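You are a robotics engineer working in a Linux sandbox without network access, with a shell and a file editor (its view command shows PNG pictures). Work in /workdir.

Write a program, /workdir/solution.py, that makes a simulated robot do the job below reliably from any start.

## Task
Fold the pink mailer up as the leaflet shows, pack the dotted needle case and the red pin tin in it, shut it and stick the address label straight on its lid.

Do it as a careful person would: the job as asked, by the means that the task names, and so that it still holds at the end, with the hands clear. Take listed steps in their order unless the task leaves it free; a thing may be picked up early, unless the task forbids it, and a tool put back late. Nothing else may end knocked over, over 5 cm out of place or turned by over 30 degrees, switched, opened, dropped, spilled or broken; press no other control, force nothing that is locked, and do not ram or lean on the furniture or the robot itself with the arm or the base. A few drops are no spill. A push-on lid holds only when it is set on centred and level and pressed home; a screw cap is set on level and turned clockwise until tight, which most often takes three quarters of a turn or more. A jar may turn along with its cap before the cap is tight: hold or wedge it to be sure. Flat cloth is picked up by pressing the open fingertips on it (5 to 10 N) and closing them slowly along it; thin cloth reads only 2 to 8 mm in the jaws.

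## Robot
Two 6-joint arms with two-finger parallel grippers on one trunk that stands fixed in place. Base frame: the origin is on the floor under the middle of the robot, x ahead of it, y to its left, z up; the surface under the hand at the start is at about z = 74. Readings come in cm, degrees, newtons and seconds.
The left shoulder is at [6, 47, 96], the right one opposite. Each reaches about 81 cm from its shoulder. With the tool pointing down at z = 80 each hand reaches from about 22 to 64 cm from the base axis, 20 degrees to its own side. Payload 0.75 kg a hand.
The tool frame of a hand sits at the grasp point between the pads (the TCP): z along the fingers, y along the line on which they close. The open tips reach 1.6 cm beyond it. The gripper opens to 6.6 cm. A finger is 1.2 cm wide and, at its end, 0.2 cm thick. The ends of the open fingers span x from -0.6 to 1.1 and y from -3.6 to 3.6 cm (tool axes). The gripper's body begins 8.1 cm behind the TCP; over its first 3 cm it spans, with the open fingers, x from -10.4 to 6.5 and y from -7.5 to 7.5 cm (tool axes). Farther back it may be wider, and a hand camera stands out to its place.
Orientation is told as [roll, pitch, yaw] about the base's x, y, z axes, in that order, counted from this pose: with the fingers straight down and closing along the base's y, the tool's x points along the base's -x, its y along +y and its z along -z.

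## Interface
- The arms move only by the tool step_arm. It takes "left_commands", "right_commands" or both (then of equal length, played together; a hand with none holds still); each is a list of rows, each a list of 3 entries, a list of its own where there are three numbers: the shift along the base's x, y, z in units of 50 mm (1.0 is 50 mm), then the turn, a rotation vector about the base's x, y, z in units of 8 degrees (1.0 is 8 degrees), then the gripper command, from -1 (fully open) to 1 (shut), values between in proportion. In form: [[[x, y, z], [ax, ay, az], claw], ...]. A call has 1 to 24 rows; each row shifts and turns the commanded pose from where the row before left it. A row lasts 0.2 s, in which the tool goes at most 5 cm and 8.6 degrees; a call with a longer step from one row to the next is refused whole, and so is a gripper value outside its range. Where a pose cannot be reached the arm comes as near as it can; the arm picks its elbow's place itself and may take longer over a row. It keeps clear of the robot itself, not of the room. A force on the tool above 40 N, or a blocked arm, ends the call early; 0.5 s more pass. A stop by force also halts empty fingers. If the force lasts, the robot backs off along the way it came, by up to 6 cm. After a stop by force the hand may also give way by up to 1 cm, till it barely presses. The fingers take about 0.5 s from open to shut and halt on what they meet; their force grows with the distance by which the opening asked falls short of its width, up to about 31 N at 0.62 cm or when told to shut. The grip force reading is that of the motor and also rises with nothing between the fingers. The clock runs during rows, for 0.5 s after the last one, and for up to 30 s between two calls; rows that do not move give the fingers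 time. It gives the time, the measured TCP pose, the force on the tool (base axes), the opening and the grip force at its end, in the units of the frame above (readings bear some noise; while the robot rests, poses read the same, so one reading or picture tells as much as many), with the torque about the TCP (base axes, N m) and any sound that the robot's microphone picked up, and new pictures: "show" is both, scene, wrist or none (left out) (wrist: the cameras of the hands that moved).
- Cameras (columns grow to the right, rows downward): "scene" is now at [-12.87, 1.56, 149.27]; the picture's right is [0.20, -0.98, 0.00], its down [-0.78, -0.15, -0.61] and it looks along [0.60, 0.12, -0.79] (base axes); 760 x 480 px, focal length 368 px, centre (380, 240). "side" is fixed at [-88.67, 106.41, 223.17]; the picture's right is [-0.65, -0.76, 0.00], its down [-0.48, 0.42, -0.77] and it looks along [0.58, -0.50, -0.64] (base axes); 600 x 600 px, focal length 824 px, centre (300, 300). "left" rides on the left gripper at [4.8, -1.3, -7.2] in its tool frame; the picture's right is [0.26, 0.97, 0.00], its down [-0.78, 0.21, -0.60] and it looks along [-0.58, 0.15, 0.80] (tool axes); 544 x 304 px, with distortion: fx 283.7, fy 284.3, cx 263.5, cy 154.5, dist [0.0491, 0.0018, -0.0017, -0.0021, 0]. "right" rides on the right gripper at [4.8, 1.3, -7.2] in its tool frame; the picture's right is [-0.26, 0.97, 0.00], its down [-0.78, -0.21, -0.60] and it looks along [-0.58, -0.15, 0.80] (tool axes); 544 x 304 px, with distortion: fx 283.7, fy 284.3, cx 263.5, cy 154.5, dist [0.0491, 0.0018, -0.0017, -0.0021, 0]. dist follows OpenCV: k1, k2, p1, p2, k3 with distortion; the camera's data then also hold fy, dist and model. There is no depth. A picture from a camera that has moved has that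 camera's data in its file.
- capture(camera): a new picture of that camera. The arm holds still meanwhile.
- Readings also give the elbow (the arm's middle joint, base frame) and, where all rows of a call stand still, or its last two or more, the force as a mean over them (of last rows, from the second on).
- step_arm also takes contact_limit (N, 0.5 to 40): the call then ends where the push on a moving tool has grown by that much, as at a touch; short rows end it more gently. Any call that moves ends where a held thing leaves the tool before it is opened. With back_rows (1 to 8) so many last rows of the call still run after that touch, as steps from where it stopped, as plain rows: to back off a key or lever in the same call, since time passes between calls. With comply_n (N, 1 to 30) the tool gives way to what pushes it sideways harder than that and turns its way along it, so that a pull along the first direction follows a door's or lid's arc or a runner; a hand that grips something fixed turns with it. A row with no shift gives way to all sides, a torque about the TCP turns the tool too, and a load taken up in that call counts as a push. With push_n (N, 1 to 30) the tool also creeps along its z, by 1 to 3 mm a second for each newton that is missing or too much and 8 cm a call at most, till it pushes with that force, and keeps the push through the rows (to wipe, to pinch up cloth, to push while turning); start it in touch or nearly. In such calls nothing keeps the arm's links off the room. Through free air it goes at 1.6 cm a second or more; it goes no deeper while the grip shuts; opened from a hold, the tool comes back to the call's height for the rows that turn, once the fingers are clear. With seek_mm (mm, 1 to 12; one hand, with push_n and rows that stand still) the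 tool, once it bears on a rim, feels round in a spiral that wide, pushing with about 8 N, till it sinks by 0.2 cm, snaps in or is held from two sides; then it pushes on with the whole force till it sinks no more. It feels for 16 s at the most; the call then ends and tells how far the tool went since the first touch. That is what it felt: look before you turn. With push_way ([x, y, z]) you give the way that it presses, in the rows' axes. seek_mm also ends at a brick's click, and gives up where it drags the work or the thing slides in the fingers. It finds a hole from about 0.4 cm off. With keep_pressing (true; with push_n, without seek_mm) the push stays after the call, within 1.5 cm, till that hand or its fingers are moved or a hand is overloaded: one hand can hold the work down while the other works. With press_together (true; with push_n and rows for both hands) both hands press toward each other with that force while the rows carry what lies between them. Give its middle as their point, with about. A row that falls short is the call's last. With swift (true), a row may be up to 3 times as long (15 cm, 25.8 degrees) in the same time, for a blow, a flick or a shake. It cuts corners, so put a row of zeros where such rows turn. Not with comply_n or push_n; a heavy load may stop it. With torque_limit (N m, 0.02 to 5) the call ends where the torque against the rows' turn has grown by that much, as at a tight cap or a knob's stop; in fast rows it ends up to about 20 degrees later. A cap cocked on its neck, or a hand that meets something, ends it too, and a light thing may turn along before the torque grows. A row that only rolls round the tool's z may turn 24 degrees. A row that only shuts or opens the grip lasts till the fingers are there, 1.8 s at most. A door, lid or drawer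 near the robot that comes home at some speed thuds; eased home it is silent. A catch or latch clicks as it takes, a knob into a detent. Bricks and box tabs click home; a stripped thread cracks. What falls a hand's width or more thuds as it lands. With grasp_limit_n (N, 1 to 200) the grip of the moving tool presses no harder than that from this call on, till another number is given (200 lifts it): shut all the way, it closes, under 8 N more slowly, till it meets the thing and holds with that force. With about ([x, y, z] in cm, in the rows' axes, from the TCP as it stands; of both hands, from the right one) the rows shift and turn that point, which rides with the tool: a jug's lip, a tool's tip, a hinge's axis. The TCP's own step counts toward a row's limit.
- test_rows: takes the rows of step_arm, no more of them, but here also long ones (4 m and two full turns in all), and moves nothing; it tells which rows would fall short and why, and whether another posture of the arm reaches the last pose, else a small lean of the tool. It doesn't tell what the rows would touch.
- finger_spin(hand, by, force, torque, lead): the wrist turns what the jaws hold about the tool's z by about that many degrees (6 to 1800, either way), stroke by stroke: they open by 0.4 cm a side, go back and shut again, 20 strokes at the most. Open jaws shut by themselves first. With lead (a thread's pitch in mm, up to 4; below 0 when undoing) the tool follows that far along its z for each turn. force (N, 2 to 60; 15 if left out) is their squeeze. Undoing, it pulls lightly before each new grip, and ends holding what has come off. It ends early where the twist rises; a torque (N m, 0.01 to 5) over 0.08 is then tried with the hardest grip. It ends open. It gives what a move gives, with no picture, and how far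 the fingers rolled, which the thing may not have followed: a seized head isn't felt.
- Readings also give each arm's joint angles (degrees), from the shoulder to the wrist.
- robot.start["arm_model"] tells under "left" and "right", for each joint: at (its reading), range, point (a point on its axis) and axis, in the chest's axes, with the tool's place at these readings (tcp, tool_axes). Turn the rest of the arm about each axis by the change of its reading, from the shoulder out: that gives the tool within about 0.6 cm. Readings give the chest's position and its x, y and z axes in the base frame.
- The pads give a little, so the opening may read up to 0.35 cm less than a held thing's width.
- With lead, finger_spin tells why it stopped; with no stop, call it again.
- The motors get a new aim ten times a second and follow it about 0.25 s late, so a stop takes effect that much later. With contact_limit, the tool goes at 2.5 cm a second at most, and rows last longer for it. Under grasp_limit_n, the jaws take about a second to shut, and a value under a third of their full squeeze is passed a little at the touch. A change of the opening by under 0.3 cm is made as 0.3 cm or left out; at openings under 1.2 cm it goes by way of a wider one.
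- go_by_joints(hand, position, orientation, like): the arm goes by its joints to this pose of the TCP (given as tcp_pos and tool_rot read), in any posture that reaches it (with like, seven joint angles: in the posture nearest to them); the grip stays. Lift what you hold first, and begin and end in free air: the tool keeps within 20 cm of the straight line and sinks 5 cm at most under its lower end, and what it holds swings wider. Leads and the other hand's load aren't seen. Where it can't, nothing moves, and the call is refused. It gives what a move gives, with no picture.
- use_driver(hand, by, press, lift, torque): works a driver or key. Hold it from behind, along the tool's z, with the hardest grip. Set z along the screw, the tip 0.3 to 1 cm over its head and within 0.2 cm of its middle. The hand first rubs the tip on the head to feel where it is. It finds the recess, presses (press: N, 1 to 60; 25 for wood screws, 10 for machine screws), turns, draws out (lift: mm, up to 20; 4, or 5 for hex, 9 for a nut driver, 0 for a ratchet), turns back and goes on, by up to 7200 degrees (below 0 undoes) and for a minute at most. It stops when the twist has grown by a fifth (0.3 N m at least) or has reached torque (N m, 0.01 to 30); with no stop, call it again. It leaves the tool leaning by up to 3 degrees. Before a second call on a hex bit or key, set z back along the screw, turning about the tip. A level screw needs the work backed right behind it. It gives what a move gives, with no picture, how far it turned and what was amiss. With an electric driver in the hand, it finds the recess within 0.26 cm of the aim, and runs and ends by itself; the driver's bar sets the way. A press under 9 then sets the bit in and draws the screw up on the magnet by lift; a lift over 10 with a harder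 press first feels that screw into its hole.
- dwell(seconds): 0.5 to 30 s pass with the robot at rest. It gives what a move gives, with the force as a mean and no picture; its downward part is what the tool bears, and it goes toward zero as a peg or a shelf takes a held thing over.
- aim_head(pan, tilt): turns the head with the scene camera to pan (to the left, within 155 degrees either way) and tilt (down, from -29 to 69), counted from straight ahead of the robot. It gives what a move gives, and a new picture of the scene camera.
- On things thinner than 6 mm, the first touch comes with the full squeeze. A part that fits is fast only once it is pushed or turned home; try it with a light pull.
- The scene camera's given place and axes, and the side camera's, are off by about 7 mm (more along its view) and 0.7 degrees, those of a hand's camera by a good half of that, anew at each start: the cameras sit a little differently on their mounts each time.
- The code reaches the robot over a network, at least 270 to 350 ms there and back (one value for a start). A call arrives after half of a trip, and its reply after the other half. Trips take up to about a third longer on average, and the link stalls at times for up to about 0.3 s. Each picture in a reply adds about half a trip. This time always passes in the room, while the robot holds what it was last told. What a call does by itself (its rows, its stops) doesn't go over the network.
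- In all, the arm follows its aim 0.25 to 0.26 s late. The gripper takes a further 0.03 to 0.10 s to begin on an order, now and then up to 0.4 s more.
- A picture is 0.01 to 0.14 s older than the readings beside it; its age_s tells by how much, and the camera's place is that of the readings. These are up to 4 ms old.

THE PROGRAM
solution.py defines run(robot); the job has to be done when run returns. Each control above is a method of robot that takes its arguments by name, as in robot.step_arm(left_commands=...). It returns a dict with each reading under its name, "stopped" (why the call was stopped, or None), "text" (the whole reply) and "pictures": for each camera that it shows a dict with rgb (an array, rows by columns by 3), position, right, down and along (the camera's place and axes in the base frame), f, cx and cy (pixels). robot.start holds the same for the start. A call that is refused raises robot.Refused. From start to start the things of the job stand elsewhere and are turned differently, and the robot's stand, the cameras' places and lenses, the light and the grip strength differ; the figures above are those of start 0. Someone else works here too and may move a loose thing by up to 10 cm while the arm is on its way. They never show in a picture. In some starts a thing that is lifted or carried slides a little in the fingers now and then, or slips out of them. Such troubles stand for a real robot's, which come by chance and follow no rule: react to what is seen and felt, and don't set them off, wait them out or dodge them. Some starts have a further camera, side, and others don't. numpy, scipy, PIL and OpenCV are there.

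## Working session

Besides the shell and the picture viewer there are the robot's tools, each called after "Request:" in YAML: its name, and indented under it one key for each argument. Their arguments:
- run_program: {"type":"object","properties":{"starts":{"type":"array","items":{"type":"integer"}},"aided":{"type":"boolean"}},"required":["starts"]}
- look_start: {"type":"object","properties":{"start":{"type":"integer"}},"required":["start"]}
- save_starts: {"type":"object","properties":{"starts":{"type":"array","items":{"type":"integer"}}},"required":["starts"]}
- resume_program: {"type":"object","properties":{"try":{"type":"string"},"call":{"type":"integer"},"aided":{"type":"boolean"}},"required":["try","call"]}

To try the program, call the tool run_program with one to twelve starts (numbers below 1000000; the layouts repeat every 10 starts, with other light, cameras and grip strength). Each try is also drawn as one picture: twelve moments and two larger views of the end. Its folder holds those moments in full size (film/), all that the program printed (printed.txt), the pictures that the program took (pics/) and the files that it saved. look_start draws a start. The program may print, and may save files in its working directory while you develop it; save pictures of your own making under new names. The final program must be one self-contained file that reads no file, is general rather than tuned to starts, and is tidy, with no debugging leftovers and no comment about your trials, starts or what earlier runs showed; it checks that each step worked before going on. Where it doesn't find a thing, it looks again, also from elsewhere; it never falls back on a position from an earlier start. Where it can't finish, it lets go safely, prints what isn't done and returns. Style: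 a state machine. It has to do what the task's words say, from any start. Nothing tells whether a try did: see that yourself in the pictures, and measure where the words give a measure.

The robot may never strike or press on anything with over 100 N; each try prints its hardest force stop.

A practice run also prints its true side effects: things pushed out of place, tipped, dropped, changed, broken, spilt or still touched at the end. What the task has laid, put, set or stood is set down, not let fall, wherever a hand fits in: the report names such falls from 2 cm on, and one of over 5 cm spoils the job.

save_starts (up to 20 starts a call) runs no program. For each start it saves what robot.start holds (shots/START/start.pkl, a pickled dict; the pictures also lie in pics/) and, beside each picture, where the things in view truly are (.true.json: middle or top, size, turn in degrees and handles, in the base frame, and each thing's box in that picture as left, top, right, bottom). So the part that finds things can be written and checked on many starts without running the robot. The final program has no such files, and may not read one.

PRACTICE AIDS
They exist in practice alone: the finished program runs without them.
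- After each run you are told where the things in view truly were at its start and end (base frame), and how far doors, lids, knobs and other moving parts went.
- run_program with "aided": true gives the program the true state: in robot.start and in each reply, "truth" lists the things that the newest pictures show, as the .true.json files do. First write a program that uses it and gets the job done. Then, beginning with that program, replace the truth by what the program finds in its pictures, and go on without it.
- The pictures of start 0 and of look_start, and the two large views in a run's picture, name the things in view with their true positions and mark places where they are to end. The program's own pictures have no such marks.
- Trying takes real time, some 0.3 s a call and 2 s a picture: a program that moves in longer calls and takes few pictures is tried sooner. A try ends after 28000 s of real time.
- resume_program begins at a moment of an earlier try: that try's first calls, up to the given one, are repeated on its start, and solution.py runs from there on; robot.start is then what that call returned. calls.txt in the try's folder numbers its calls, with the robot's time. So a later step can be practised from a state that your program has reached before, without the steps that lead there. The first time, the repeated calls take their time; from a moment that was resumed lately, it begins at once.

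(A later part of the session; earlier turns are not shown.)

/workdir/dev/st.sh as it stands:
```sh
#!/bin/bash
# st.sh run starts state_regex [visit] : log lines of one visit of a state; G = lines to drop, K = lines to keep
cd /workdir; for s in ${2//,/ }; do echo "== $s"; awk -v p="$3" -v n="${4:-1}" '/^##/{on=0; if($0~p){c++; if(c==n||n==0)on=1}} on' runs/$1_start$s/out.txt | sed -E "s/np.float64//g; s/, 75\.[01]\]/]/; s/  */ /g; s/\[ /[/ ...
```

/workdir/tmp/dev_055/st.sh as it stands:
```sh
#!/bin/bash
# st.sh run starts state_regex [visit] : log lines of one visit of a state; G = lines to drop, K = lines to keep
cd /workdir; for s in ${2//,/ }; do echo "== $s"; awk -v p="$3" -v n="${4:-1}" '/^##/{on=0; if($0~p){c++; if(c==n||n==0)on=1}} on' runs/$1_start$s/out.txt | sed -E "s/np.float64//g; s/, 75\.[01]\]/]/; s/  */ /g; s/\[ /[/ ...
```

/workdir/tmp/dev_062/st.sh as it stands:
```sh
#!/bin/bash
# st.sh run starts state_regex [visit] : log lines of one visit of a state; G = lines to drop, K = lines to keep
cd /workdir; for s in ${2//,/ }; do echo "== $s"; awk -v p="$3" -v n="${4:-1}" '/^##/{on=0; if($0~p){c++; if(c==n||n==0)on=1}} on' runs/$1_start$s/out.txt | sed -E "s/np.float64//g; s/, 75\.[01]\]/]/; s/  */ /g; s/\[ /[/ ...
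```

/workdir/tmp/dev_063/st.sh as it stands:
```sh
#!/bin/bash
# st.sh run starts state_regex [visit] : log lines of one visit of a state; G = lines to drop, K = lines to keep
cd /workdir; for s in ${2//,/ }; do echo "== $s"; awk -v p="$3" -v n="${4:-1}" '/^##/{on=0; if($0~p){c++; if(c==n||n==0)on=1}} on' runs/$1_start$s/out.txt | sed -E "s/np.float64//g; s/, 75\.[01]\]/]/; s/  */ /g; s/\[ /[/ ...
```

```bash
cd /workdir; G="guess\|shown" W=190 N=50 dev/st.sh 064 42 "label" 0; tail -3 runs/064_start42/out.txt | cut -c1-200
```

```text
== 42
## fetch the label n 342 t 1021
 find label (array([36.33, -27.15, 82.3]), (-2.9), (0.05), (1.0)) | [36.3, -26.9, 82.4] uvz[24.51 5.56 7.5] yaw3 M[32.9, -2.0]-95
 inspect label (array([36.44, -27.47, 82.14]), (-2.6), (0.02), (1.0)) | [36.3, -26.9, 82.4] uvz[24.51 5.56 7.5] yaw3 M[32.9, -2.0]-95
 near (array([37.03, -27.24, 81.91]), (-1.9), (0.06), (1.0)) | [36.3, -26.9, 82.4] uvz[24.51 5.56 7.5] yaw3 M[32.9, -2.0]-95
 pinched 0.0 [-8. -6.1 17.1] | [36.4, -26.9, 83.0] uvz[24.5 5.66 8.1] yaw3 M[32.9, -2.0]-95
## stick the label on n 349 t 1049
 in hand (array([1.73, -0.45, -0.12]), (-0.5), (0.02), (1.0)) | [32.2, -4.7, 83.7] uvz[2.75 -0.46 8.8] yaw1/35 M[32.9, -2.0]-95
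 chord [2.97 2.6 6.54] [-0.44 -4.48 3.17] [0. 0. 0.63] | [32.2, -4.7, 83.7] uvz[2.75 -0.46 8.8] yaw1/35 M[32.9, -2.0]-95
 edge down [-0.1 -1.6 0.8] | [33.7, -4.2, 82.6] uvz[2.12 0.99 7.7] yaw1/29 M[32.9, -2.0]-95
 laid [1.82 -1.42 5.71] [0.5 -2.2 1.6] | [33.2, -4.1, 81.1] uvz[2.07 0.48 6.2] yaw1/5 M[32.9, -2.0]-95
 press [0. 0. -2.] [-1.9 5.7 13.4] | [33.2, -4.2, 81.0] uvz[2.07 0.48 6.1] yaw1/1 M[32.9, -2.1]-95
 ! 357 right hand out of reach, approached as far as the arm can: row 9 (row 9: the arm would meet the robots body; short by 0.4 cm and 2.0 degrees)
 ! 358 right hand out of reach, approached as far as the arm can: row 1 (row 1: the arm would meet the robots body; short by 1.5 cm and 8.0 degrees)
 ! 359 right hand out of reach, approached as far as the arm can: row 1 (row 1: the arm would meet the robots body; short by 0.8 cm and 5.0 degrees)
 ! 360 right hand out of reach, approached as far as the arm can: row 1 (row 1: the arm would meet the robots body; short by 0.7 cm and 5.0 degrees)
 ! 361 right hand out of reach, approached as far as the arm can: row 1 (row 1: the arm would meet the robots body; short by 0.7 cm and 5.0 degrees)
 ! 362 right hand out of reach, approached as far as the arm can: row 1 (row 1: the arm would meet the robots body; short by 0.8 cm and 5.0 degrees)
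 ! 363 right hand out of reach, approached as far as the arm can: row 1 (row 1: the arm would meet the robots body; short by 0.7 cm and 5.0 degrees)
 ! 364 right hand out of reach, approached as far as the arm can: row 1 (row 1: the arm would meet the robots body; short by 0.8 cm and 5.0 degrees)
 ! 365 right hand out of reach, approached as far as the arm can: row 1 (row 1: the arm would meet the robots body; short by 0.8 cm and 5.0 degrees)
 ! 366 right hand out of reach, approached as far as the arm can: row 1 (row 1: the arm would meet the robots body; short by 0.5 cm and 1.0 degrees)
 ! 367 right hand out of reach, approached as far as the arm can: row 1 (row 1: the arm would meet the robots body; short by 0.6 cm and 1.0 degrees)
 ! 368 right hand out of reach, approached as far as the arm can: row 1 (row 1: the arm would meet the robots body; short by 0.6 cm and 1.0 degrees)
 ! 369 right hand out of reach, approached as far as the arm can: row 1 (row 1: the arm would meet the robots body; short by 0.6 cm and 1.0 degrees)
 ! 370 right hand out of reach, approached as far as the arm can: row 1 (row 1: the arm would meet the robots body; short by 0.6 cm and 1.0 degrees)
 ! 371 right hand out of reach, approached as far as the arm can: row 1 (row 1: the arm would meet the robots body; short by 0.7 cm and 1.0 degrees)
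 ! 372 right hand out of reach, approached as far as the arm can: row 1 (row 1: the arm would meet the robots body; short by 0.6 cm and 3.0 degrees)
 ! 373 right hand out of reach, approached as far as the arm can: row 1 (row 1: the arm would meet the robots body; short by 1.0 cm and 5.0 degrees)
 ! 374 right hand out of reach, approached as far as the arm can: row 1 (row 1: the arm would meet the robots body; short by 1.2 cm and 7.0 degrees)
STOP out of reach | [33.2, -4.3, 81.0] uvz[2.07 0.48 6.1] yaw1/2 M[32.9, -2.2]-95
## fetch the label n 374 t 1087
 ! 376 right hand out of reach, approached as far as the arm can: row 5 (row 5: the arm would meet the robots body; short by 3.1 cm and 0.0 degrees)
 ! 377 right hand out of reach, approached as far as the arm can: row 1 (row 1: the arm would meet the robots body; short by 3.0 cm and 0.0 degrees)
 ! 378 right hand out of reach, approached as far as the arm can: row 1 (row 1: the arm would meet the robots body; short by 2.9 cm and 0.0 degrees)
 ! 379 right hand out of reach, approached as far as the arm can: row 1 (row 1: the arm would meet the robots body; short by 3.0 cm and 0.0 degrees)
 ! 380 right hand out of reach, approached as far as the arm can: row 1 (row 1: the arm would meet the robots body; short by 3.0 cm and 0.0 degrees)
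 ! 381 right hand out of reach, approached as far as the arm can: row 1 (row 1: the arm would meet the robots body; short by 3.1 cm and 0.0 degrees)
 ! 382 right hand out of reach, approached as far as the arm can: row 1 (row 1: the arm would meet the robots body; short by 3.0 cm and 0.0 degrees)
 ! 383 right hand out of reach, approached as far as the arm can: row 1 (row 1: the arm would meet the robots body; short by 2.9 cm and 0.0 degrees)
 ! 384 right hand out of reach, approached as far as the arm can: row 1 (row 1: the arm would meet the robots body; short by 2.9 cm and 0.0 degrees)
 ! 385 right hand out of reach, approached as far as the arm can: row 4 (row 4: the arm would meet the robots body; short by 3.2 cm and 0.0 degrees)
 ! 386 right hand out of reach, approached as far as the arm can: row 1 (row 1: the arm would meet the robots body; short by 2.9 cm and 0.0 degrees)
 ! 387 right hand out of reach, approached as far as the arm can: row 1 (row 1: the arm would meet the robots body; short by 3.0 cm and 0.0 degrees)
 ! 388 right hand out of reach, approached as far as the arm can: row 1 (row 1: the arm would meet the robots body; short by 2.9 cm and 0.0 degrees)
 ! 389 right hand out of reach, approached as far as the arm can: row 1 (row 1: the arm would meet the robots body; short by 2.9 cm and 0.0 degrees)
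 ! 390 right hand out of reach, approached as far as the arm can: row 1 (row 1: the arm would meet the robots body; short by 2.9 cm and 0.0 degrees)
 ! 391 right hand out of reach, approached as far as the arm can: row 1 (row 1: the arm would meet the robots body; short by 2.8 cm and 0.0 degrees)
 ! 392 right hand out of reach, approached as far as the arm can: row 1 (row 1: the arm would meet the robots body; short by 2.9 cm and 0.0 degrees)
 ! 393 right hand out of reach, approached as far as the arm can: row 1 (row 1: the arm would meet the robots body; short by 3.0 cm and 0.0 degrees)
STOP out of reach | [33.5, -4.5, 81.3] uvz[2.07 0.45 6.4] yaw1/5 M[33.2, -2.4]-94
   ! 488 right hand out of reach, approached as far as the arm can: row 1 (row 1: the arm would meet the robot's body; short by 2.6 cm and 0.0 degrees)
END fetch the label {'place the mailer': 2, 'lift the flaps': 2, 'fold the tuck': 2, 'square the wings': 2, 'shut the lid': 2, 'fetch the label': 5} 1220
real 2526
```

```bash
cd /workdir; export X='s/ [LR](BE|FE|IW|OW|WT)=[0-9]+//g; s/[LR](o|r|i|fe|be): [0-9]+, //g; s/ [BF]W=(89|90|91)//g; s/stopped in row.*held thing.*/slip/; s/out of reach.*row [0-9]+: /OOR /'; G="guess\|shown" W=170 N=44 dev/st.sh 064 50 "shut the lid|fold the tuck" 0; grep -a -A9 "TWEAK astray" runs/064_start5[01]/out.txt | sed -E 's/ [LR](BE|FE|IW|OW|WT)=[0-9]+//g; s/runs.064_start//; s/.out.txt//' | grep -v guess | cut -c1-130
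```

```text
== 50
## fold the tuck n 311 t 953
## shut the lid n 320 t 984
TWEAK off
 press [0. 0. -20.35] [-1.1 1.5 20.3] | M[36.4, -1.5]-97 LLW=92 L=-15 RLW=91 TF=69
 steer [0.15 0.29 0.1] [1.06 -0.11 -1.42] [1.8 3.4 1.1] 6.0 | M[36.3, -1.6]-97 LLW=92 L=56 RLW=91 TF=66
 steer [0.26 0.13 -0.29] [1.01 0.96 -2.49] [-0.3 0.4 3.2] 6.0 | M[36.3, -1.6]-97 LLW=92 L=60 RLW=91 TF=65
 steer [0.01 0.07 -0.04] [2.65 1.08 -1.78] [-0.5 1.1 2.2] 4.52 | M[36.3, -1.6]-97 LLW=92 L=61 RLW=91 TF=95
 ! 328 slip
 steer [-0.04 0.46 0.24] [3.29 1.01 -2.13] [-4.4 -3.5 11.7] 3.88 | M[36.3, -1.6]-97 LLW=92 L=62 RLW=91 TF=99
 steer [-0.04 0.45 0.23] [1.73 0.05 -2.43] [-1.3 1.1 11.8] 3.88 | M[36.4, -1.6]-97 LLW=92 L=62 RLW=91 TF=99
 steer [-0.05 1.2 1.53] [1.75 -1.1 -2.8] [-2. -5.2 20.9] 3.19 | M[36.4, -1.6]-97 LLW=92 L=60 RLW=90 TF=102
 steer [-0.09 1.21 1.47] [1.81 2.3 -12.41] [-2.7 -8.8 33.8] 3.27 | M[36.4, -1.6]-97 LLW=92 L=61 RLW=90 TF=102
 ! 334 stopped in row 3 (right hand):  42 N
STOP stopped in row 3 (right hand):  42 N
## fold the tuck n 334 t 1012
head 0.98 [32.58 -6.94 75.2 127.93] | M[32.6, -7.2]-53 LLW=91 L=35 RLW=90 TF=65
 ! 340 right hand OOR the arm is stretched; short by 0.4 cm and 0.0 degrees)
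 ! 341 left hand OOR the arm is stretched; short by 0.7 cm and 3.0 degrees)
 ! 342 left hand OOR the arm would meet the other arm; short by 0.4 cm and 3.0 degrees)
 ! 343 left hand OOR the arm would meet the other arm; short by 1.0 cm and 4.0 degrees)
 ! 344 left hand OOR the arm would meet the other arm; short by 0.7 cm and 5.0 degrees)
 ! 345 left hand OOR the arm would meet the other arm; short by 0.7 cm and 5.0 degrees)
 ! 346 left hand OOR the arm would meet the other arm; short by 0.7 cm and 5.0 degrees)
 ! 347 left hand OOR the arm would meet the other arm; short by 0.7 cm and 5.0 degrees)
 ! 348 left hand OOR the arm would meet the other arm; short by 0.7 cm and 5.0 degrees)
STOP out of reach | M[29.9, 0.1]-106 LLW=91 L=35 RLW=90 TF=65
## fold the tuck n 348 t 1051
 ! 350 right hand OOR the arm would meet the other arm; short by 1.5 cm and 0.0 degrees)
 ! 351 right hand OOR the arm would meet the other arm; short by 2.9 cm and 1.0 degrees)
 ! 352 left hand OOR the arm would meet the other arm; short by 1.0 cm and 4.0 degrees)
 ! 352 right hand OOR the arm would meet the other arm; short by 0.8 cm and 1.0 degrees)
 ! 352 stopped in row 1 (left hand): the arm was blocked (hand on the other arm); the commanded pose is now the measured one
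STOP stopped in row 1 (left hand): the arm was blocked (hand on the other arm); the commanded pose is now the measured one | M[29.9, 0.1]-106 LLW=91 L=35 RLW=90 TF=65
## fold the tuck n 352 t 1057
 ! 354 right hand OOR the arm would meet the other arm; short by 1.2 cm and 0.0 degrees)
 ! 355 right hand OOR the arm would meet the other arm; short by 2.7 cm and 2.0 degrees)
 ! 356 left hand OOR the arm would meet the other arm; short by 1.2 cm and 7.0 degrees)
 ! 356 right hand OOR the arm would meet the other arm; short by 0.8 cm and 2.0 degrees)
 ! 357 left hand OOR the arm would meet the other arm; short by 1.7 cm and 7.0 degrees)
 ! 357 right hand OOR the arm would meet the other arm; short by 0.6 cm and 1.0 degrees)
 ! 358 left hand OOR the arm would meet the other arm; short by 1.7 cm and 7.0 degrees)
 ! 358 right hand OOR the arm would meet the other arm; short by 0.6 cm and 1.0 degrees)
 ! 359 left hand OOR the arm would meet the other arm; short by 1.6 cm and 7.0 degrees)
 ! 359 right hand OOR the arm would meet the other arm; short by 0.6 cm and 1.0 degrees)
50:TWEAK astray
50-   press [  0.     0.   -12.08] [-3.8  4.9 19.5] | M[35.6, 5.0, 75.0]-96/0 BW=88 FW=88
50-   raise [-0.27  0.    0.2 ] [ 2.1  1.3 -2.1] | M[35.7, 5.0, 75.0]-96/0 BW=88 FW=88
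50-   raise [ 0.02  0.14 -0.36] [-0.6 -3.4  2.7] | M[35.7, 5.0, 75.0]-96/0 BW=88 FW=89
50-look 0.95 | M[35.7, 5.0, 75.0]-96/0
50-     n 202 t 644 [35.33  5.2  75.2 ] -95.6 {'front': 89, 'back': 90, 'lid': -3, 'Ro': 32, 'Rr': 4, 'Ri': 18, 'Rfe': 85, 'Rbe': 
50-## crease the right rim n 202 t 644
50-   press [  0.   0. -12.] [-2.7  3.3 19.4] | M[35.7, 4.9, 75.0]-96/0 BW=88 FW=89
50-   on rim [-0.17 -0.07  0.1 ] [ 0.3 -0.2  5.9] | M[35.7, 4.9, 75.0]-96/0 FW=89
--
51:TWEAK astray
51-  front held left 0.19 4 4 | M[36.9, -0.7, 75.1]-87/0 BW=81 FW=88 LFE=-24 RFE=-24
51-look 0.95 | M[38.3, 4.3, 75.0]-104/0 LFE=-24 RBE=-5 RFE=-24
51-     n 95 t 299 [38.4   4.43 74.93] -103.5 {'front': 88, 'back': 80, 'Ri': 17, 'Rfe': -24, 'Rbe': -4, 'Li': 19, 'Lfe': 13}
51-  front held left 0.19 4 4 | M[38.5, 4.3, 75.0]-104/0 BW=79 FW=88 LFE=-24 RFE=-24
51-look 0.95 | M[35.5, 1.4, 75.0]-90/0 LFE=-24 RFE=-24
51-     n 102 t 318 [35.59  1.54 74.93] -89.9 {'front': 88, 'back': 78, 'Ri': 17, 'Rfe': -24, 'Rbe': -5, 'Li': 18, 'Lfe': 13, 'Lbe
51-   press [ 0.   0.  -9.9] [-3.3 -5.4 20.3] | M[35.5, 1.5, 75.0]-90/0 BW=78 FW=88 RBE=-5 RFE=-24
--
51:TWEAK astray
51-  front held left 0.19 4 4 | M[35.7, -1.4, 75.1]-90/0 BW=90 FW=90 LLW=73
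51-look 0.98 | M[37.6, -3.5, 75.0]-78/0 LLW=73
51-     n 275 t 822 [37.73 -3.43 74.85] -77.9 {'front': 89, 'back': 91, 'lid': -3, 'Ro': 89, 'Rr': 77, 'Ri': 101, 'Rfe': 90, 'Rbe'
51-  front held left 0.19 4 4 | M[37.7, -3.6, 75.1]-78/0 BW=90 FW=90 LLW=73
51-look 0.98 | M[35.6, -1.5, 75.0]-89/0 LLW=73
51-     n 282 t 841 [35.7  -1.44 74.87] -89.0 {'front': 89, 'back': 91, 'lid': -2, 'Ro': 89, 'Rr': 77, 'Ri': 101, 'Rfe': 90, 'Rbe'
51-   side held 0.84 [-3.4  3.  11.5] | M[35.7, -1.8, 75.0]-89/0 BW=90 FW=90 LLW=73
```

```bash
cd /workdir; cat dev/sight.py
```

```text
# ------------------------------------------------------------------- sight

# What the open fingers cover in the left hand's picture; the right is its mirror image.
FINGER_MASK = ([(-20, 50), (186, 52), (186, 112), (82, 310), (-20, 310)],
               [(334, 142), (352, 96), (550, 190), (550, 310), (366, 310)])

# Parts of the state that the pictures correct.
JOINT = {"left": np.arange(0, 6), "right": np.arange(12, 18)}
MOUNT = {"left": np.arange(6, 12), "right": np.arange(18, 24), "scene": np.arange(24, 30)}
SHAKE = {"left": np.arange(30, 36), "right": np.arange(36, 42), "scene": np.arange(42, 48)}
POSE, ANGLES = np.arange(48, 52), 52 + np.arange(len(CREASES))
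CREASE = dict(zip(CREASES, ANGLES))
FITS = 0.72                             # share of the mailer's edges that a picture must confirm


def pinkness(rgb):
    """High on pink card; about zero on grey, white, wood and strong red."""
    r, g, b = cv2.GaussianBlur(np.float32(rgb), (0, 0), 0.9).transpose(2, 0, 1)
    return np.clip(r - g - 1.5 * np.clip(g - b - 0.06 * r, 0, None) - 4 * np.clip(0.52 * r - g, 0, None), 0, None)


def lookup(image, pixels):
    flat = np.float32(pixels).reshape(-1, 2)
    return ndimage.map_coordinates(image, flat.T[::-1], order=1, mode="nearest").reshape(pixels.shape[:-1])


class View:
    """A picture, with the camera's pose as read and as corrected."""

    def __init__(self, name, picture, arm=None):
        self.name, self.arm, self.rgb = name, arm, np.asarray(picture["rgb"])
        self.focal = vec(picture["f"], picture.get("fy", picture["f"]))
        self.middle = vec(picture["cx"], picture["cy"])
        self.dist = np.array(picture.get("dist", np.zeros(5)), float)
        self.size = vec(*self.rgb.shape[1::-1])
        self.place = vec(*picture["position"])
        self.R = orthonormal([picture["right"], picture["down"], picture["along"]]).T
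        self.q = None if arm is None else arm.q.copy()
        tip, R = (np.zeros(3), np.eye(3)) if arm is None else arm.forward(self.q)[:2]
        self.mount = (self.place - tip) @ R, R.T @ self.R
        self.clear = np.zeros(self.rgb.shape[:2], np.float32)
        self.clear[3:-3, 3:-3] = 1
        for outline in FINGER_MASK if arm else ():
            mirrored = [(x if arm.side > 0 else 530 - x, y) for x, y in outline]
            cv2.fillPoly(self.clear, [np.int32([(-50 if x < 0 else 600 if x > 530 else x, y) for x, y in mirrored])], 0)
        pink = pinkness(self.rgb)
        strong = pink[pink > 24]
        self.pink = np.clip(pink / (np.median(strong) if strong.size > 500 else 50), 0, 1.3)
        self.cell = 4 if arm else 2
        self.card = cv2.resize((2 * np.clip(2 * self.pink - 0.4, 0, 1) - 1) * self.clear,
                               tuple(np.int32(self.size // self.cell)), interpolation=cv2.INTER_AREA)

    def correct(self, state):
        """Puts the camera where the state says that it truly was."""
        if self.arm is None:
            self.tip, self.tool = np.zeros(3), np.eye(3)
        else:
            self.tip, self.tool, self.jacobian = self.arm.forward(self.q + state[JOINT[self.name]])
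        error = state[MOUNT[self.name]] + state[SHAKE[self.name]]
        self.place = self.tip + self.tool @ (self.mount[0] + error[:3])
        self.R = self.tool @ turn(error[3:]) @ self.mount[1]

    def within(self, origin, axes):
        """The same picture with places counted in another frame."""
        twin = copy.copy(self)
        twin.place, twin.R = (self.place - origin) @ axes, axes.T @ self.R
        return twin

    def project(self, points):
        seen = (points - self.place) @ self.R
        x, y = np.moveaxis(seen[..., :2] / np.maximum(seen[..., 2:], 1e-2), -1, 0)
        k1, k2, p1, p2, _ = self.dist
        r2 = np.minimum(x * x + y * y, 4)
        k = 1 + r2 * (k1 + r2 * k2)
        return np.stack([x * k + 2 * p1 * x * y + p2 * (r2 + 2 * x * x),
                         y * k + 2 * p2 * x * y + p1 * (r2 + 2 * y * y)], -1) * self.focal + self.middle

    def rays(self, pixels):
        plain = (np.asarray(pixels, float) - self.middle) / self.focal
        plain = cv2.undistortPoints(plain.reshape(-1, 1, 2), np.eye(3), self.dist).reshape(plain.shape)
        rays = np.concatenate([plain, np.ones_like(plain[..., :1])], -1) @ self.R.T
        return rays / np.linalg.norm(rays, axis=-1, keepdims=True)

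    def on_plane(self, pixels, height):
        rays = self.rays(pixels)
        return self.place + rays * (height - self.place[2]) / np.minimum(rays[..., 2:], -1e-3)

    def outline(self, box, panels=None):
        """The mailer's edges that should show: samples, places, pixels and normals in the picture."""
        points, out, face = box.edges()
        index = np.arange(len(points)) if panels is None else np.flatnonzero(np.isin(EDGE_PANEL, panels))
        points, out, face = points[index], out[index], face[index]
        sight = points - self.place
        sight /= np.linalg.norm(sight, axis=1, keepdims=True)
        facing = (face * sight).sum(1)
        points = points - SKIN * np.sign(facing)[:, None] * face + 0.1 * ~EDGE_CUT[index, None] * out
        pixels = self.project(points)
        along = self.project(points + 0.05 * np.cross(face, out)) - pixels
        normals = along[:, ::-1] * (1, -1) / (np.linalg.norm(along, axis=1, keepdims=True) + 1e-9)
        normals *= np.sign(((self.project(points + 0.05 * out) - pixels) * normals).sum(1))[:, None]
        good = (lookup(self.clear, pixels) > 0.9) & (np.abs(facing) > 0.2) & ((points - self.place) @ self.R[:, 2] > 4)
        if not good.any():
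            return index[good], points[good], pixels[good], normals[good]
        index, points, pixels, normals, out, sight = (a[good] for a in (index, points, pixels, normals, out, sight))
        _, panel = box.cast(self.place, self.rays(pixels + np.multiply.outer([-2.5, 3], normals)))
        band = EDGE_CUT[index] & ((out * sight).sum(1) < -0.3) & (self.arm is not None)
        good = (panel[0] == EDGE_PANEL[index]) & ((panel[1] < 0) | band)
        return index[good], points[good], pixels[good], normals[good]

    def steps(self, pixels, normals, shifts):
        """By how much the pink falls off across each edge, at these shifts along its normal."""
        at = pixels[:, None] + normals[:, None] * np.asarray(shifts, float)[:, None]
        before, after = (lookup(self.pink, at + normals[:, None] * d) for d in (-1.25, 1.25))
        return (before - after) * (before > 0.3) * (lookup(self.clear, at) > 0.9)

    def agreement(self, box, panels=None):
        """Of the edges that should show: how many do, and how many there are."""
        _, _, pixels, normals = self.outline(box, panels)
        return int((self.steps(pixels, normals, (-2, -1, 0, 1, 2)).max(1) > 0.15).sum()), len(pixels)

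    def silhouette(self, box, names=NAMES):
        image = np.zeros_like(self.card)
        for name in names:
            R, t = box.frames[name]
            points = RIMS[name] @ R.T + t
            points = points[(points - self.place) @ self.R[:, 2] > 1]
            if len(points) > 2:
                pixels = np.clip((self.project(points) + 0.5) / self.cell - 0.5, -2000, 2000)
                cv2.fillPoly(image, [np.int32(pixels * 8)], 1, shift=3)
        return image

    def match(self, box, reach):
        """The shift in pixels, up to reach, at which the mailer covers the pink best, and its score."""
        shape, pad = self.silhouette(box), int(reach / self.cell)
        ring = cv2.dilate(shape, np.ones((9, 9))) - shape
        score = cv2.matchTemplate(np.pad(self.card, pad), shape - ring, cv2.TM_CCORR) / max((shape + ring).sum(), 1)
        row, column = np.unravel_index(score.argmax(), score.shape)
        return vec(column - pad, row - pad) * self.cell, float(score.max())


class Belief:
    """Kalman filter over the arms' and cameras' errors and the mailer's pose and creases."""

    def __init__(self):
        self.state = np.zeros(ANGLES[-1] + 1)
        self.state[POSE] = 36, 0, 75, -90
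        sigma = np.full(len(self.state), 0.3)
        for hand in HANDS:
            sigma[JOINT[hand]], sigma[MOUNT[hand]] = (1, 1, 1, 2.5, 2.5, 2.5), (0.4, 0.3, 0.4, 0.4, 0.4, 0.4)
        sigma[MOUNT["scene"]], sigma[POSE] = (0.7, 0.7, 0.9, 0.6, 0.6, 0.6), (3, 3, 0.5, 5)
        self.cover = np.diag(sigma ** 2)

    def copy(self):
        return copy.deepcopy(self)

    @staticmethod
    def shape(state):
        return Mailer(state[POSE[:3]], state[POSE[3]], state[ANGLES])

    @property
    def box(self):
        return self.shape(self.state)

    def assume(self, index, value, sigma):
        self.state[index] = value
        self.cover[index, :] = self.cover[:, index] = 0
        self.cover[index, index] = np.square(sigma)

    def expect(self, angles):
        """Takes creases to stand at {name: (angle, doubt)}; an angle of None stays as it is."""
        for name, (angle, doubt) in angles.items():
            self.assume(CREASE[name], self.state[CREASE[name]] if angle is None else angle, doubt)

    def loosen(self, shift, twist):
        """The mailer may have moved by about this much, and its creases a little."""
        self.cover[POSE, POSE] += np.square([shift, shift, 0, twist])
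        self.cover[ANGLES, ANGLES] = np.maximum(self.cover[ANGLES, ANGLES], 4)

    def sigma(self, name):
        return float(np.sqrt(self.cover[CREASE[name], CREASE[name]]))

    def slopes(self, view, box, index, points, normals):
        """How far each part of the state moves each edge in the picture."""
        pixels = view.project(points)
        slope = np.stack([((view.project(points + 0.01 * e) - pixels) * normals).sum(1) for e in np.eye(3)], 1) / 0.01
        H = np.zeros((len(points), len(self.state)))

        def torque(about):
            return np.radians(np.cross(points - about, slope))

        H[:, MOUNT[view.name]] = H[:, SHAKE[view.name]] = -np.hstack([slope @ view.tool, torque(view.place) @ view.tool])
        if view.arm is not None:
            H[:, JOINT[view.name]] = -np.hstack([slope, torque(view.tip)]) @ view.jacobian
        H[:, POSE] = np.column_stack([slope, torque(box.place) @ Z])
        for name, (point, axis) in box.hinges.items():
            carried = np.array([name in box.chains[other] for other in NAMES])[EDGE_PANEL[index]]
            H[:, CREASE[name]] = carried * (torque(point) @ axis)
        return H

    def misses(self, view, box, reach):
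        """How far each edge lies from the nearest step in the picture, and the slopes of those that have one."""
        index, points, pixels, normals = view.outline(box)
        shifts = np.arange(-reach, reach + 0.1, 0.5)
        steps = view.steps(pixels, normals, shifts)
        peak = (steps >= np.roll(steps, 1, 1)) & (steps > np.roll(steps, -1, 1)) & (steps > 0.13)
        peak[:, [0, -1]] = False
        found = peak.any(1)
        best = (peak * np.minimum(steps, 0.45) / (1 + (shifts / reach) ** 2)).argmax(1)[found]
        a, b, c = (steps[found][np.arange(len(best)), best + d] for d in (-1, 0, 1))
        return (shifts[best] + 0.25 * (a - c) / (a - 2 * b + c - 1e-9),
                self.slopes(view, box, index[found], points[found], normals[found]))

    def fit(self, views, state, reaches):
        """Pulls the state onto the edges in the pictures; gives it with its covariance."""
        total = prior = np.linalg.inv(self.cover)
        for reach in reaches:
            parts, box = [], self.shape(state)
            for view in views:
                view.correct(state)
                parts.append(self.misses(view, box, reach if view.arm else 0.5 * reach + 0.5))
            miss, H = (np.concatenate(part) for part in zip(*parts))
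            step = np.zeros(len(state))
            for width in (reach, reach / 2, reach / 3, reach / 4):
                weight = 1 / (1 + ((miss - H @ step) / max(width, 1)) ** 2) ** 2 / (1 + reach / 4) ** 2
                total = prior + H.T @ (weight[:, None] * H)
                step = np.linalg.solve(total, H.T @ (weight * miss) + prior @ (self.state - state))
            state = state + step
        for view in views:
            view.correct(state)
        return state, np.linalg.inv(total)

    def matched(self, views, twist, reach):
        """The likeliest state in which the mailer, turned by twist, covers the pink in the pictures."""
        state = self.state.copy()
        state[POSE[3]] += twist
        for reach in (reach, 16):
            box, H, shifts = self.shape(state), [], []
            for view in views:
                view.correct(state)
                index, points, _, _ = view.outline(box)
                if len(index) > 12:
                    H += [self.slopes(view, box, index, points, np.tile(e, (len(index), 1))).mean(0) for e in np.eye(2)]
                    shifts += list(view.match(box, reach)[0])
            if H:
                H = np.array(H)
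                state += self.cover @ H.T @ np.linalg.solve(H @ self.cover @ H.T + 16 * np.eye(len(H)), shifts)
        return state

    def sweep(self, views, box, name):
        """The angle of one crease at which its panels fit the pictures best."""
        moving = [other for other in NAMES if name in box.chains[other]]
        panels = [NAMES.index(other) for other in moving]
        spare = [view.card * (1 - view.silhouette(box, set(NAMES) - set(moving))) for view in views]

        def score(angle):
            bent, total = box.bent({name: angle}), 0.0
            for view, pink in zip(views, spare):
                _, _, pixels, normals = view.outline(bent, panels)
                total += (np.clip(view.steps(pixels, normals, (-2, 0, 2)).max(1) / 0.3, 0, 1) - 0.35).sum()
                total += 0.1 * (view.silhouette(bent, moving) * pink).sum()
            return total - min(((angle - self.state[CREASE[name]]) / max(self.sigma(name), 4)) ** 2, 9)

        rough = max(np.r_[np.arange(-42 if "ear" in name[0] else 0, 121, 6.0), box.angle[name]], key=score)
        return max(rough + np.arange(-4.0, 5, 2), key=score)

    @staticmethod
    def agreement(views, box, panels=None):
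        return np.sum([view.agreement(box, panels) for view in views], axis=0)

    def settle(self, views, state):
        """Fits the pictures from a rough state, seeking out creases that are in doubt; gives the share that agrees."""
        state = self.fit(views, state, (18, 12, 8, 5))[0]
        for name in CREASES:
            box = self.shape(state)
            agree, count = self.agreement(views, box, [NAMES.index(name)])
            if agree < 0.5 * count - 2 or (self.sigma(name) > 4 and agree < 0.7 * count + 2):
                state[CREASE[name]] = angle = self.sweep(views, box, name)
                if abs(angle - self.state[CREASE[name]]) > 2 * self.sigma(name):
                    self.assume(CREASE[name], angle, 5)
        self.state, self.cover = self.fit(views, state, (7, 5, 4, 3, 3))
        agree, count = self.agreement(views, self.box)
        return agree / max(count, 40)

    def observe(self, views, twists=(0,), reach=50):
        """Takes in pictures of the mailer, if they fit it; gives the share of its edges that agree."""
        for view in views:
            self.assume(SHAKE[view.name], 0, (0.06, 0.06, 0.06, 0.1, 0.1, 0.1) if view.arm else 0.02)
        best, share = self, 0.0
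        for twist in twists:
            trial = self.copy()
            found = trial.settle(views, trial.matched(views, twist, reach))
            if found > share:
                best, share = trial, found
            if share > 0.88:
                break
        if share > FITS:
            self.state, self.cover = best.state, best.cover
        return share

    def search(self, view, span=180):
        """Finds the mailer, in the shape that it is taken to have, anywhere in the head's picture."""
        view.correct(self.state)
        state = self.state.copy()
        for span, step in ((span, 10), (9, 3)):
            tries = []
            for yaw in state[POSE[3]] + np.arange(-span, span, step):
                box = Mailer(state[POSE[:3]], yaw, state[ANGLES])
                shift, score = view.match(box, 120)
                tries.append((score, yaw, *view.on_plane(view.project(box.place) + shift, box.place[2])[:2]))
            _, yaw, x, y = max(tries)
            state[POSE[[0, 1, 3]]] = x, y, wrap(yaw)
        self.assume(POSE[[0, 1, 3]], state[POSE[[0, 1, 3]]], (2, 2, 5))
        return self.observe([view], reach=12)
```

```bash
cd /workdir; wc -l dev/*.py; cat dev/mk.sh; cat dev/da.sh
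```

```text
   249 dev/arm.py
    26 dev/at.py
    91 dev/base.py
    17 dev/build.py
    89 dev/bundle.py
    24 dev/cam.py
    68 dev/dbg.py
   136 dev/dry.py
    26 dev/e1.py
    19 dev/e10.py
    27 dev/e11.py
    37 dev/e12.py
    27 dev/e13.py
    15 dev/e14.py
    22 dev/e15.py
    44 dev/e16.py
    37 dev/e17.py
    33 dev/e18.py
    32 dev/e19.py
    27 dev/e2.py
    31 dev/e20.py
    37 dev/e21.py
    49 dev/e22.py
    37 dev/e23.py
    72 dev/e24.py
    18 dev/e25.py
    28 dev/e26.py
    23 dev/e27.py
     9 dev/e28.py
    17 dev/e29.py
    13 dev/e3.py
     8 dev/e4.py
    30 dev/e5.py
    29 dev/e6.py
    29 dev/e7.py
    23 dev/e8.py
    27 dev/e9.py
     4 dev/ed.py
     2 dev/fake.py
    23 dev/fitoff.py
   509 dev/fold.py
    77 dev/geo.py
    11 dev/hull.py
   336 dev/job.py
    15 dev/jump.py
    26 dev/kin.py
     7 dev/lg.py
   104 dev/lib0.py
   131 dev/lid.py
    50 dev/lid2d.py
    25 dev/lk.py
     8 dev/lstat.py
   128 dev/model.py
    19 dev/mont.py
    24 dev/off.py
   212 dev/pack.py
    39 dev/plan.py
    36 dev/room.py
   314 dev/sight.py
    90 dev/things.py
    12 dev/tr.py
  3728 total
#!/bin/bash
cd /workdir; python3 dev/build.py geo.py arm.py room.py model.py sight.py base.py fold.py lid.py things.py pack.py job.py dbg.py "$@"
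#!/bin/bash
# da.sh starts... : parallel dry runs, only layout-dependent warnings
cd /workdir; for s in "$@"; do (OMP_NUM_THREADS=1 OPENBLAS_NUM_THREADS=1 python3 dev/dry.py $s > tmp/dry_$s.txt 2>&1) & done; wait
python3 - "$@" <<'P'
import sys,re
for s in sys.argv[1:]:
    st='';out={}
    print('==',s)
    for l in open(f'/workdir/tmp/dry_{s}.txt'):
        l=l.rstrip()
        if l.startswith('##'): st=' '.join(l.split()[1:-4]).replace('the ','').replace('fold ',''); continue
        if re.match(r'place|END|STOP|.*rror|  File',l): print('  ',l[:150]); continue
        m=re.match(r'\s+\[(\w+):(\d+)\] (.*)',l)
        if m:
            for w in m.group(3).split('; '):
                k=re.match(r'(hands|[lr] (?:case|tin|feeder|plate|reach|limit|q5|table)) (-?[\d.]+) ?(.*)',w)
                if k and float(k[2])<0.45 and float(k[2])<out.get((st,m[1],k[1]),(9,))[0]: out[st,m[1],k[1]]=(float(k[2]),m[2],re.sub(r'\s+',' ',k[3])[:45])
    for k,v in out.items(): print('    ',*k,*v)
P
```

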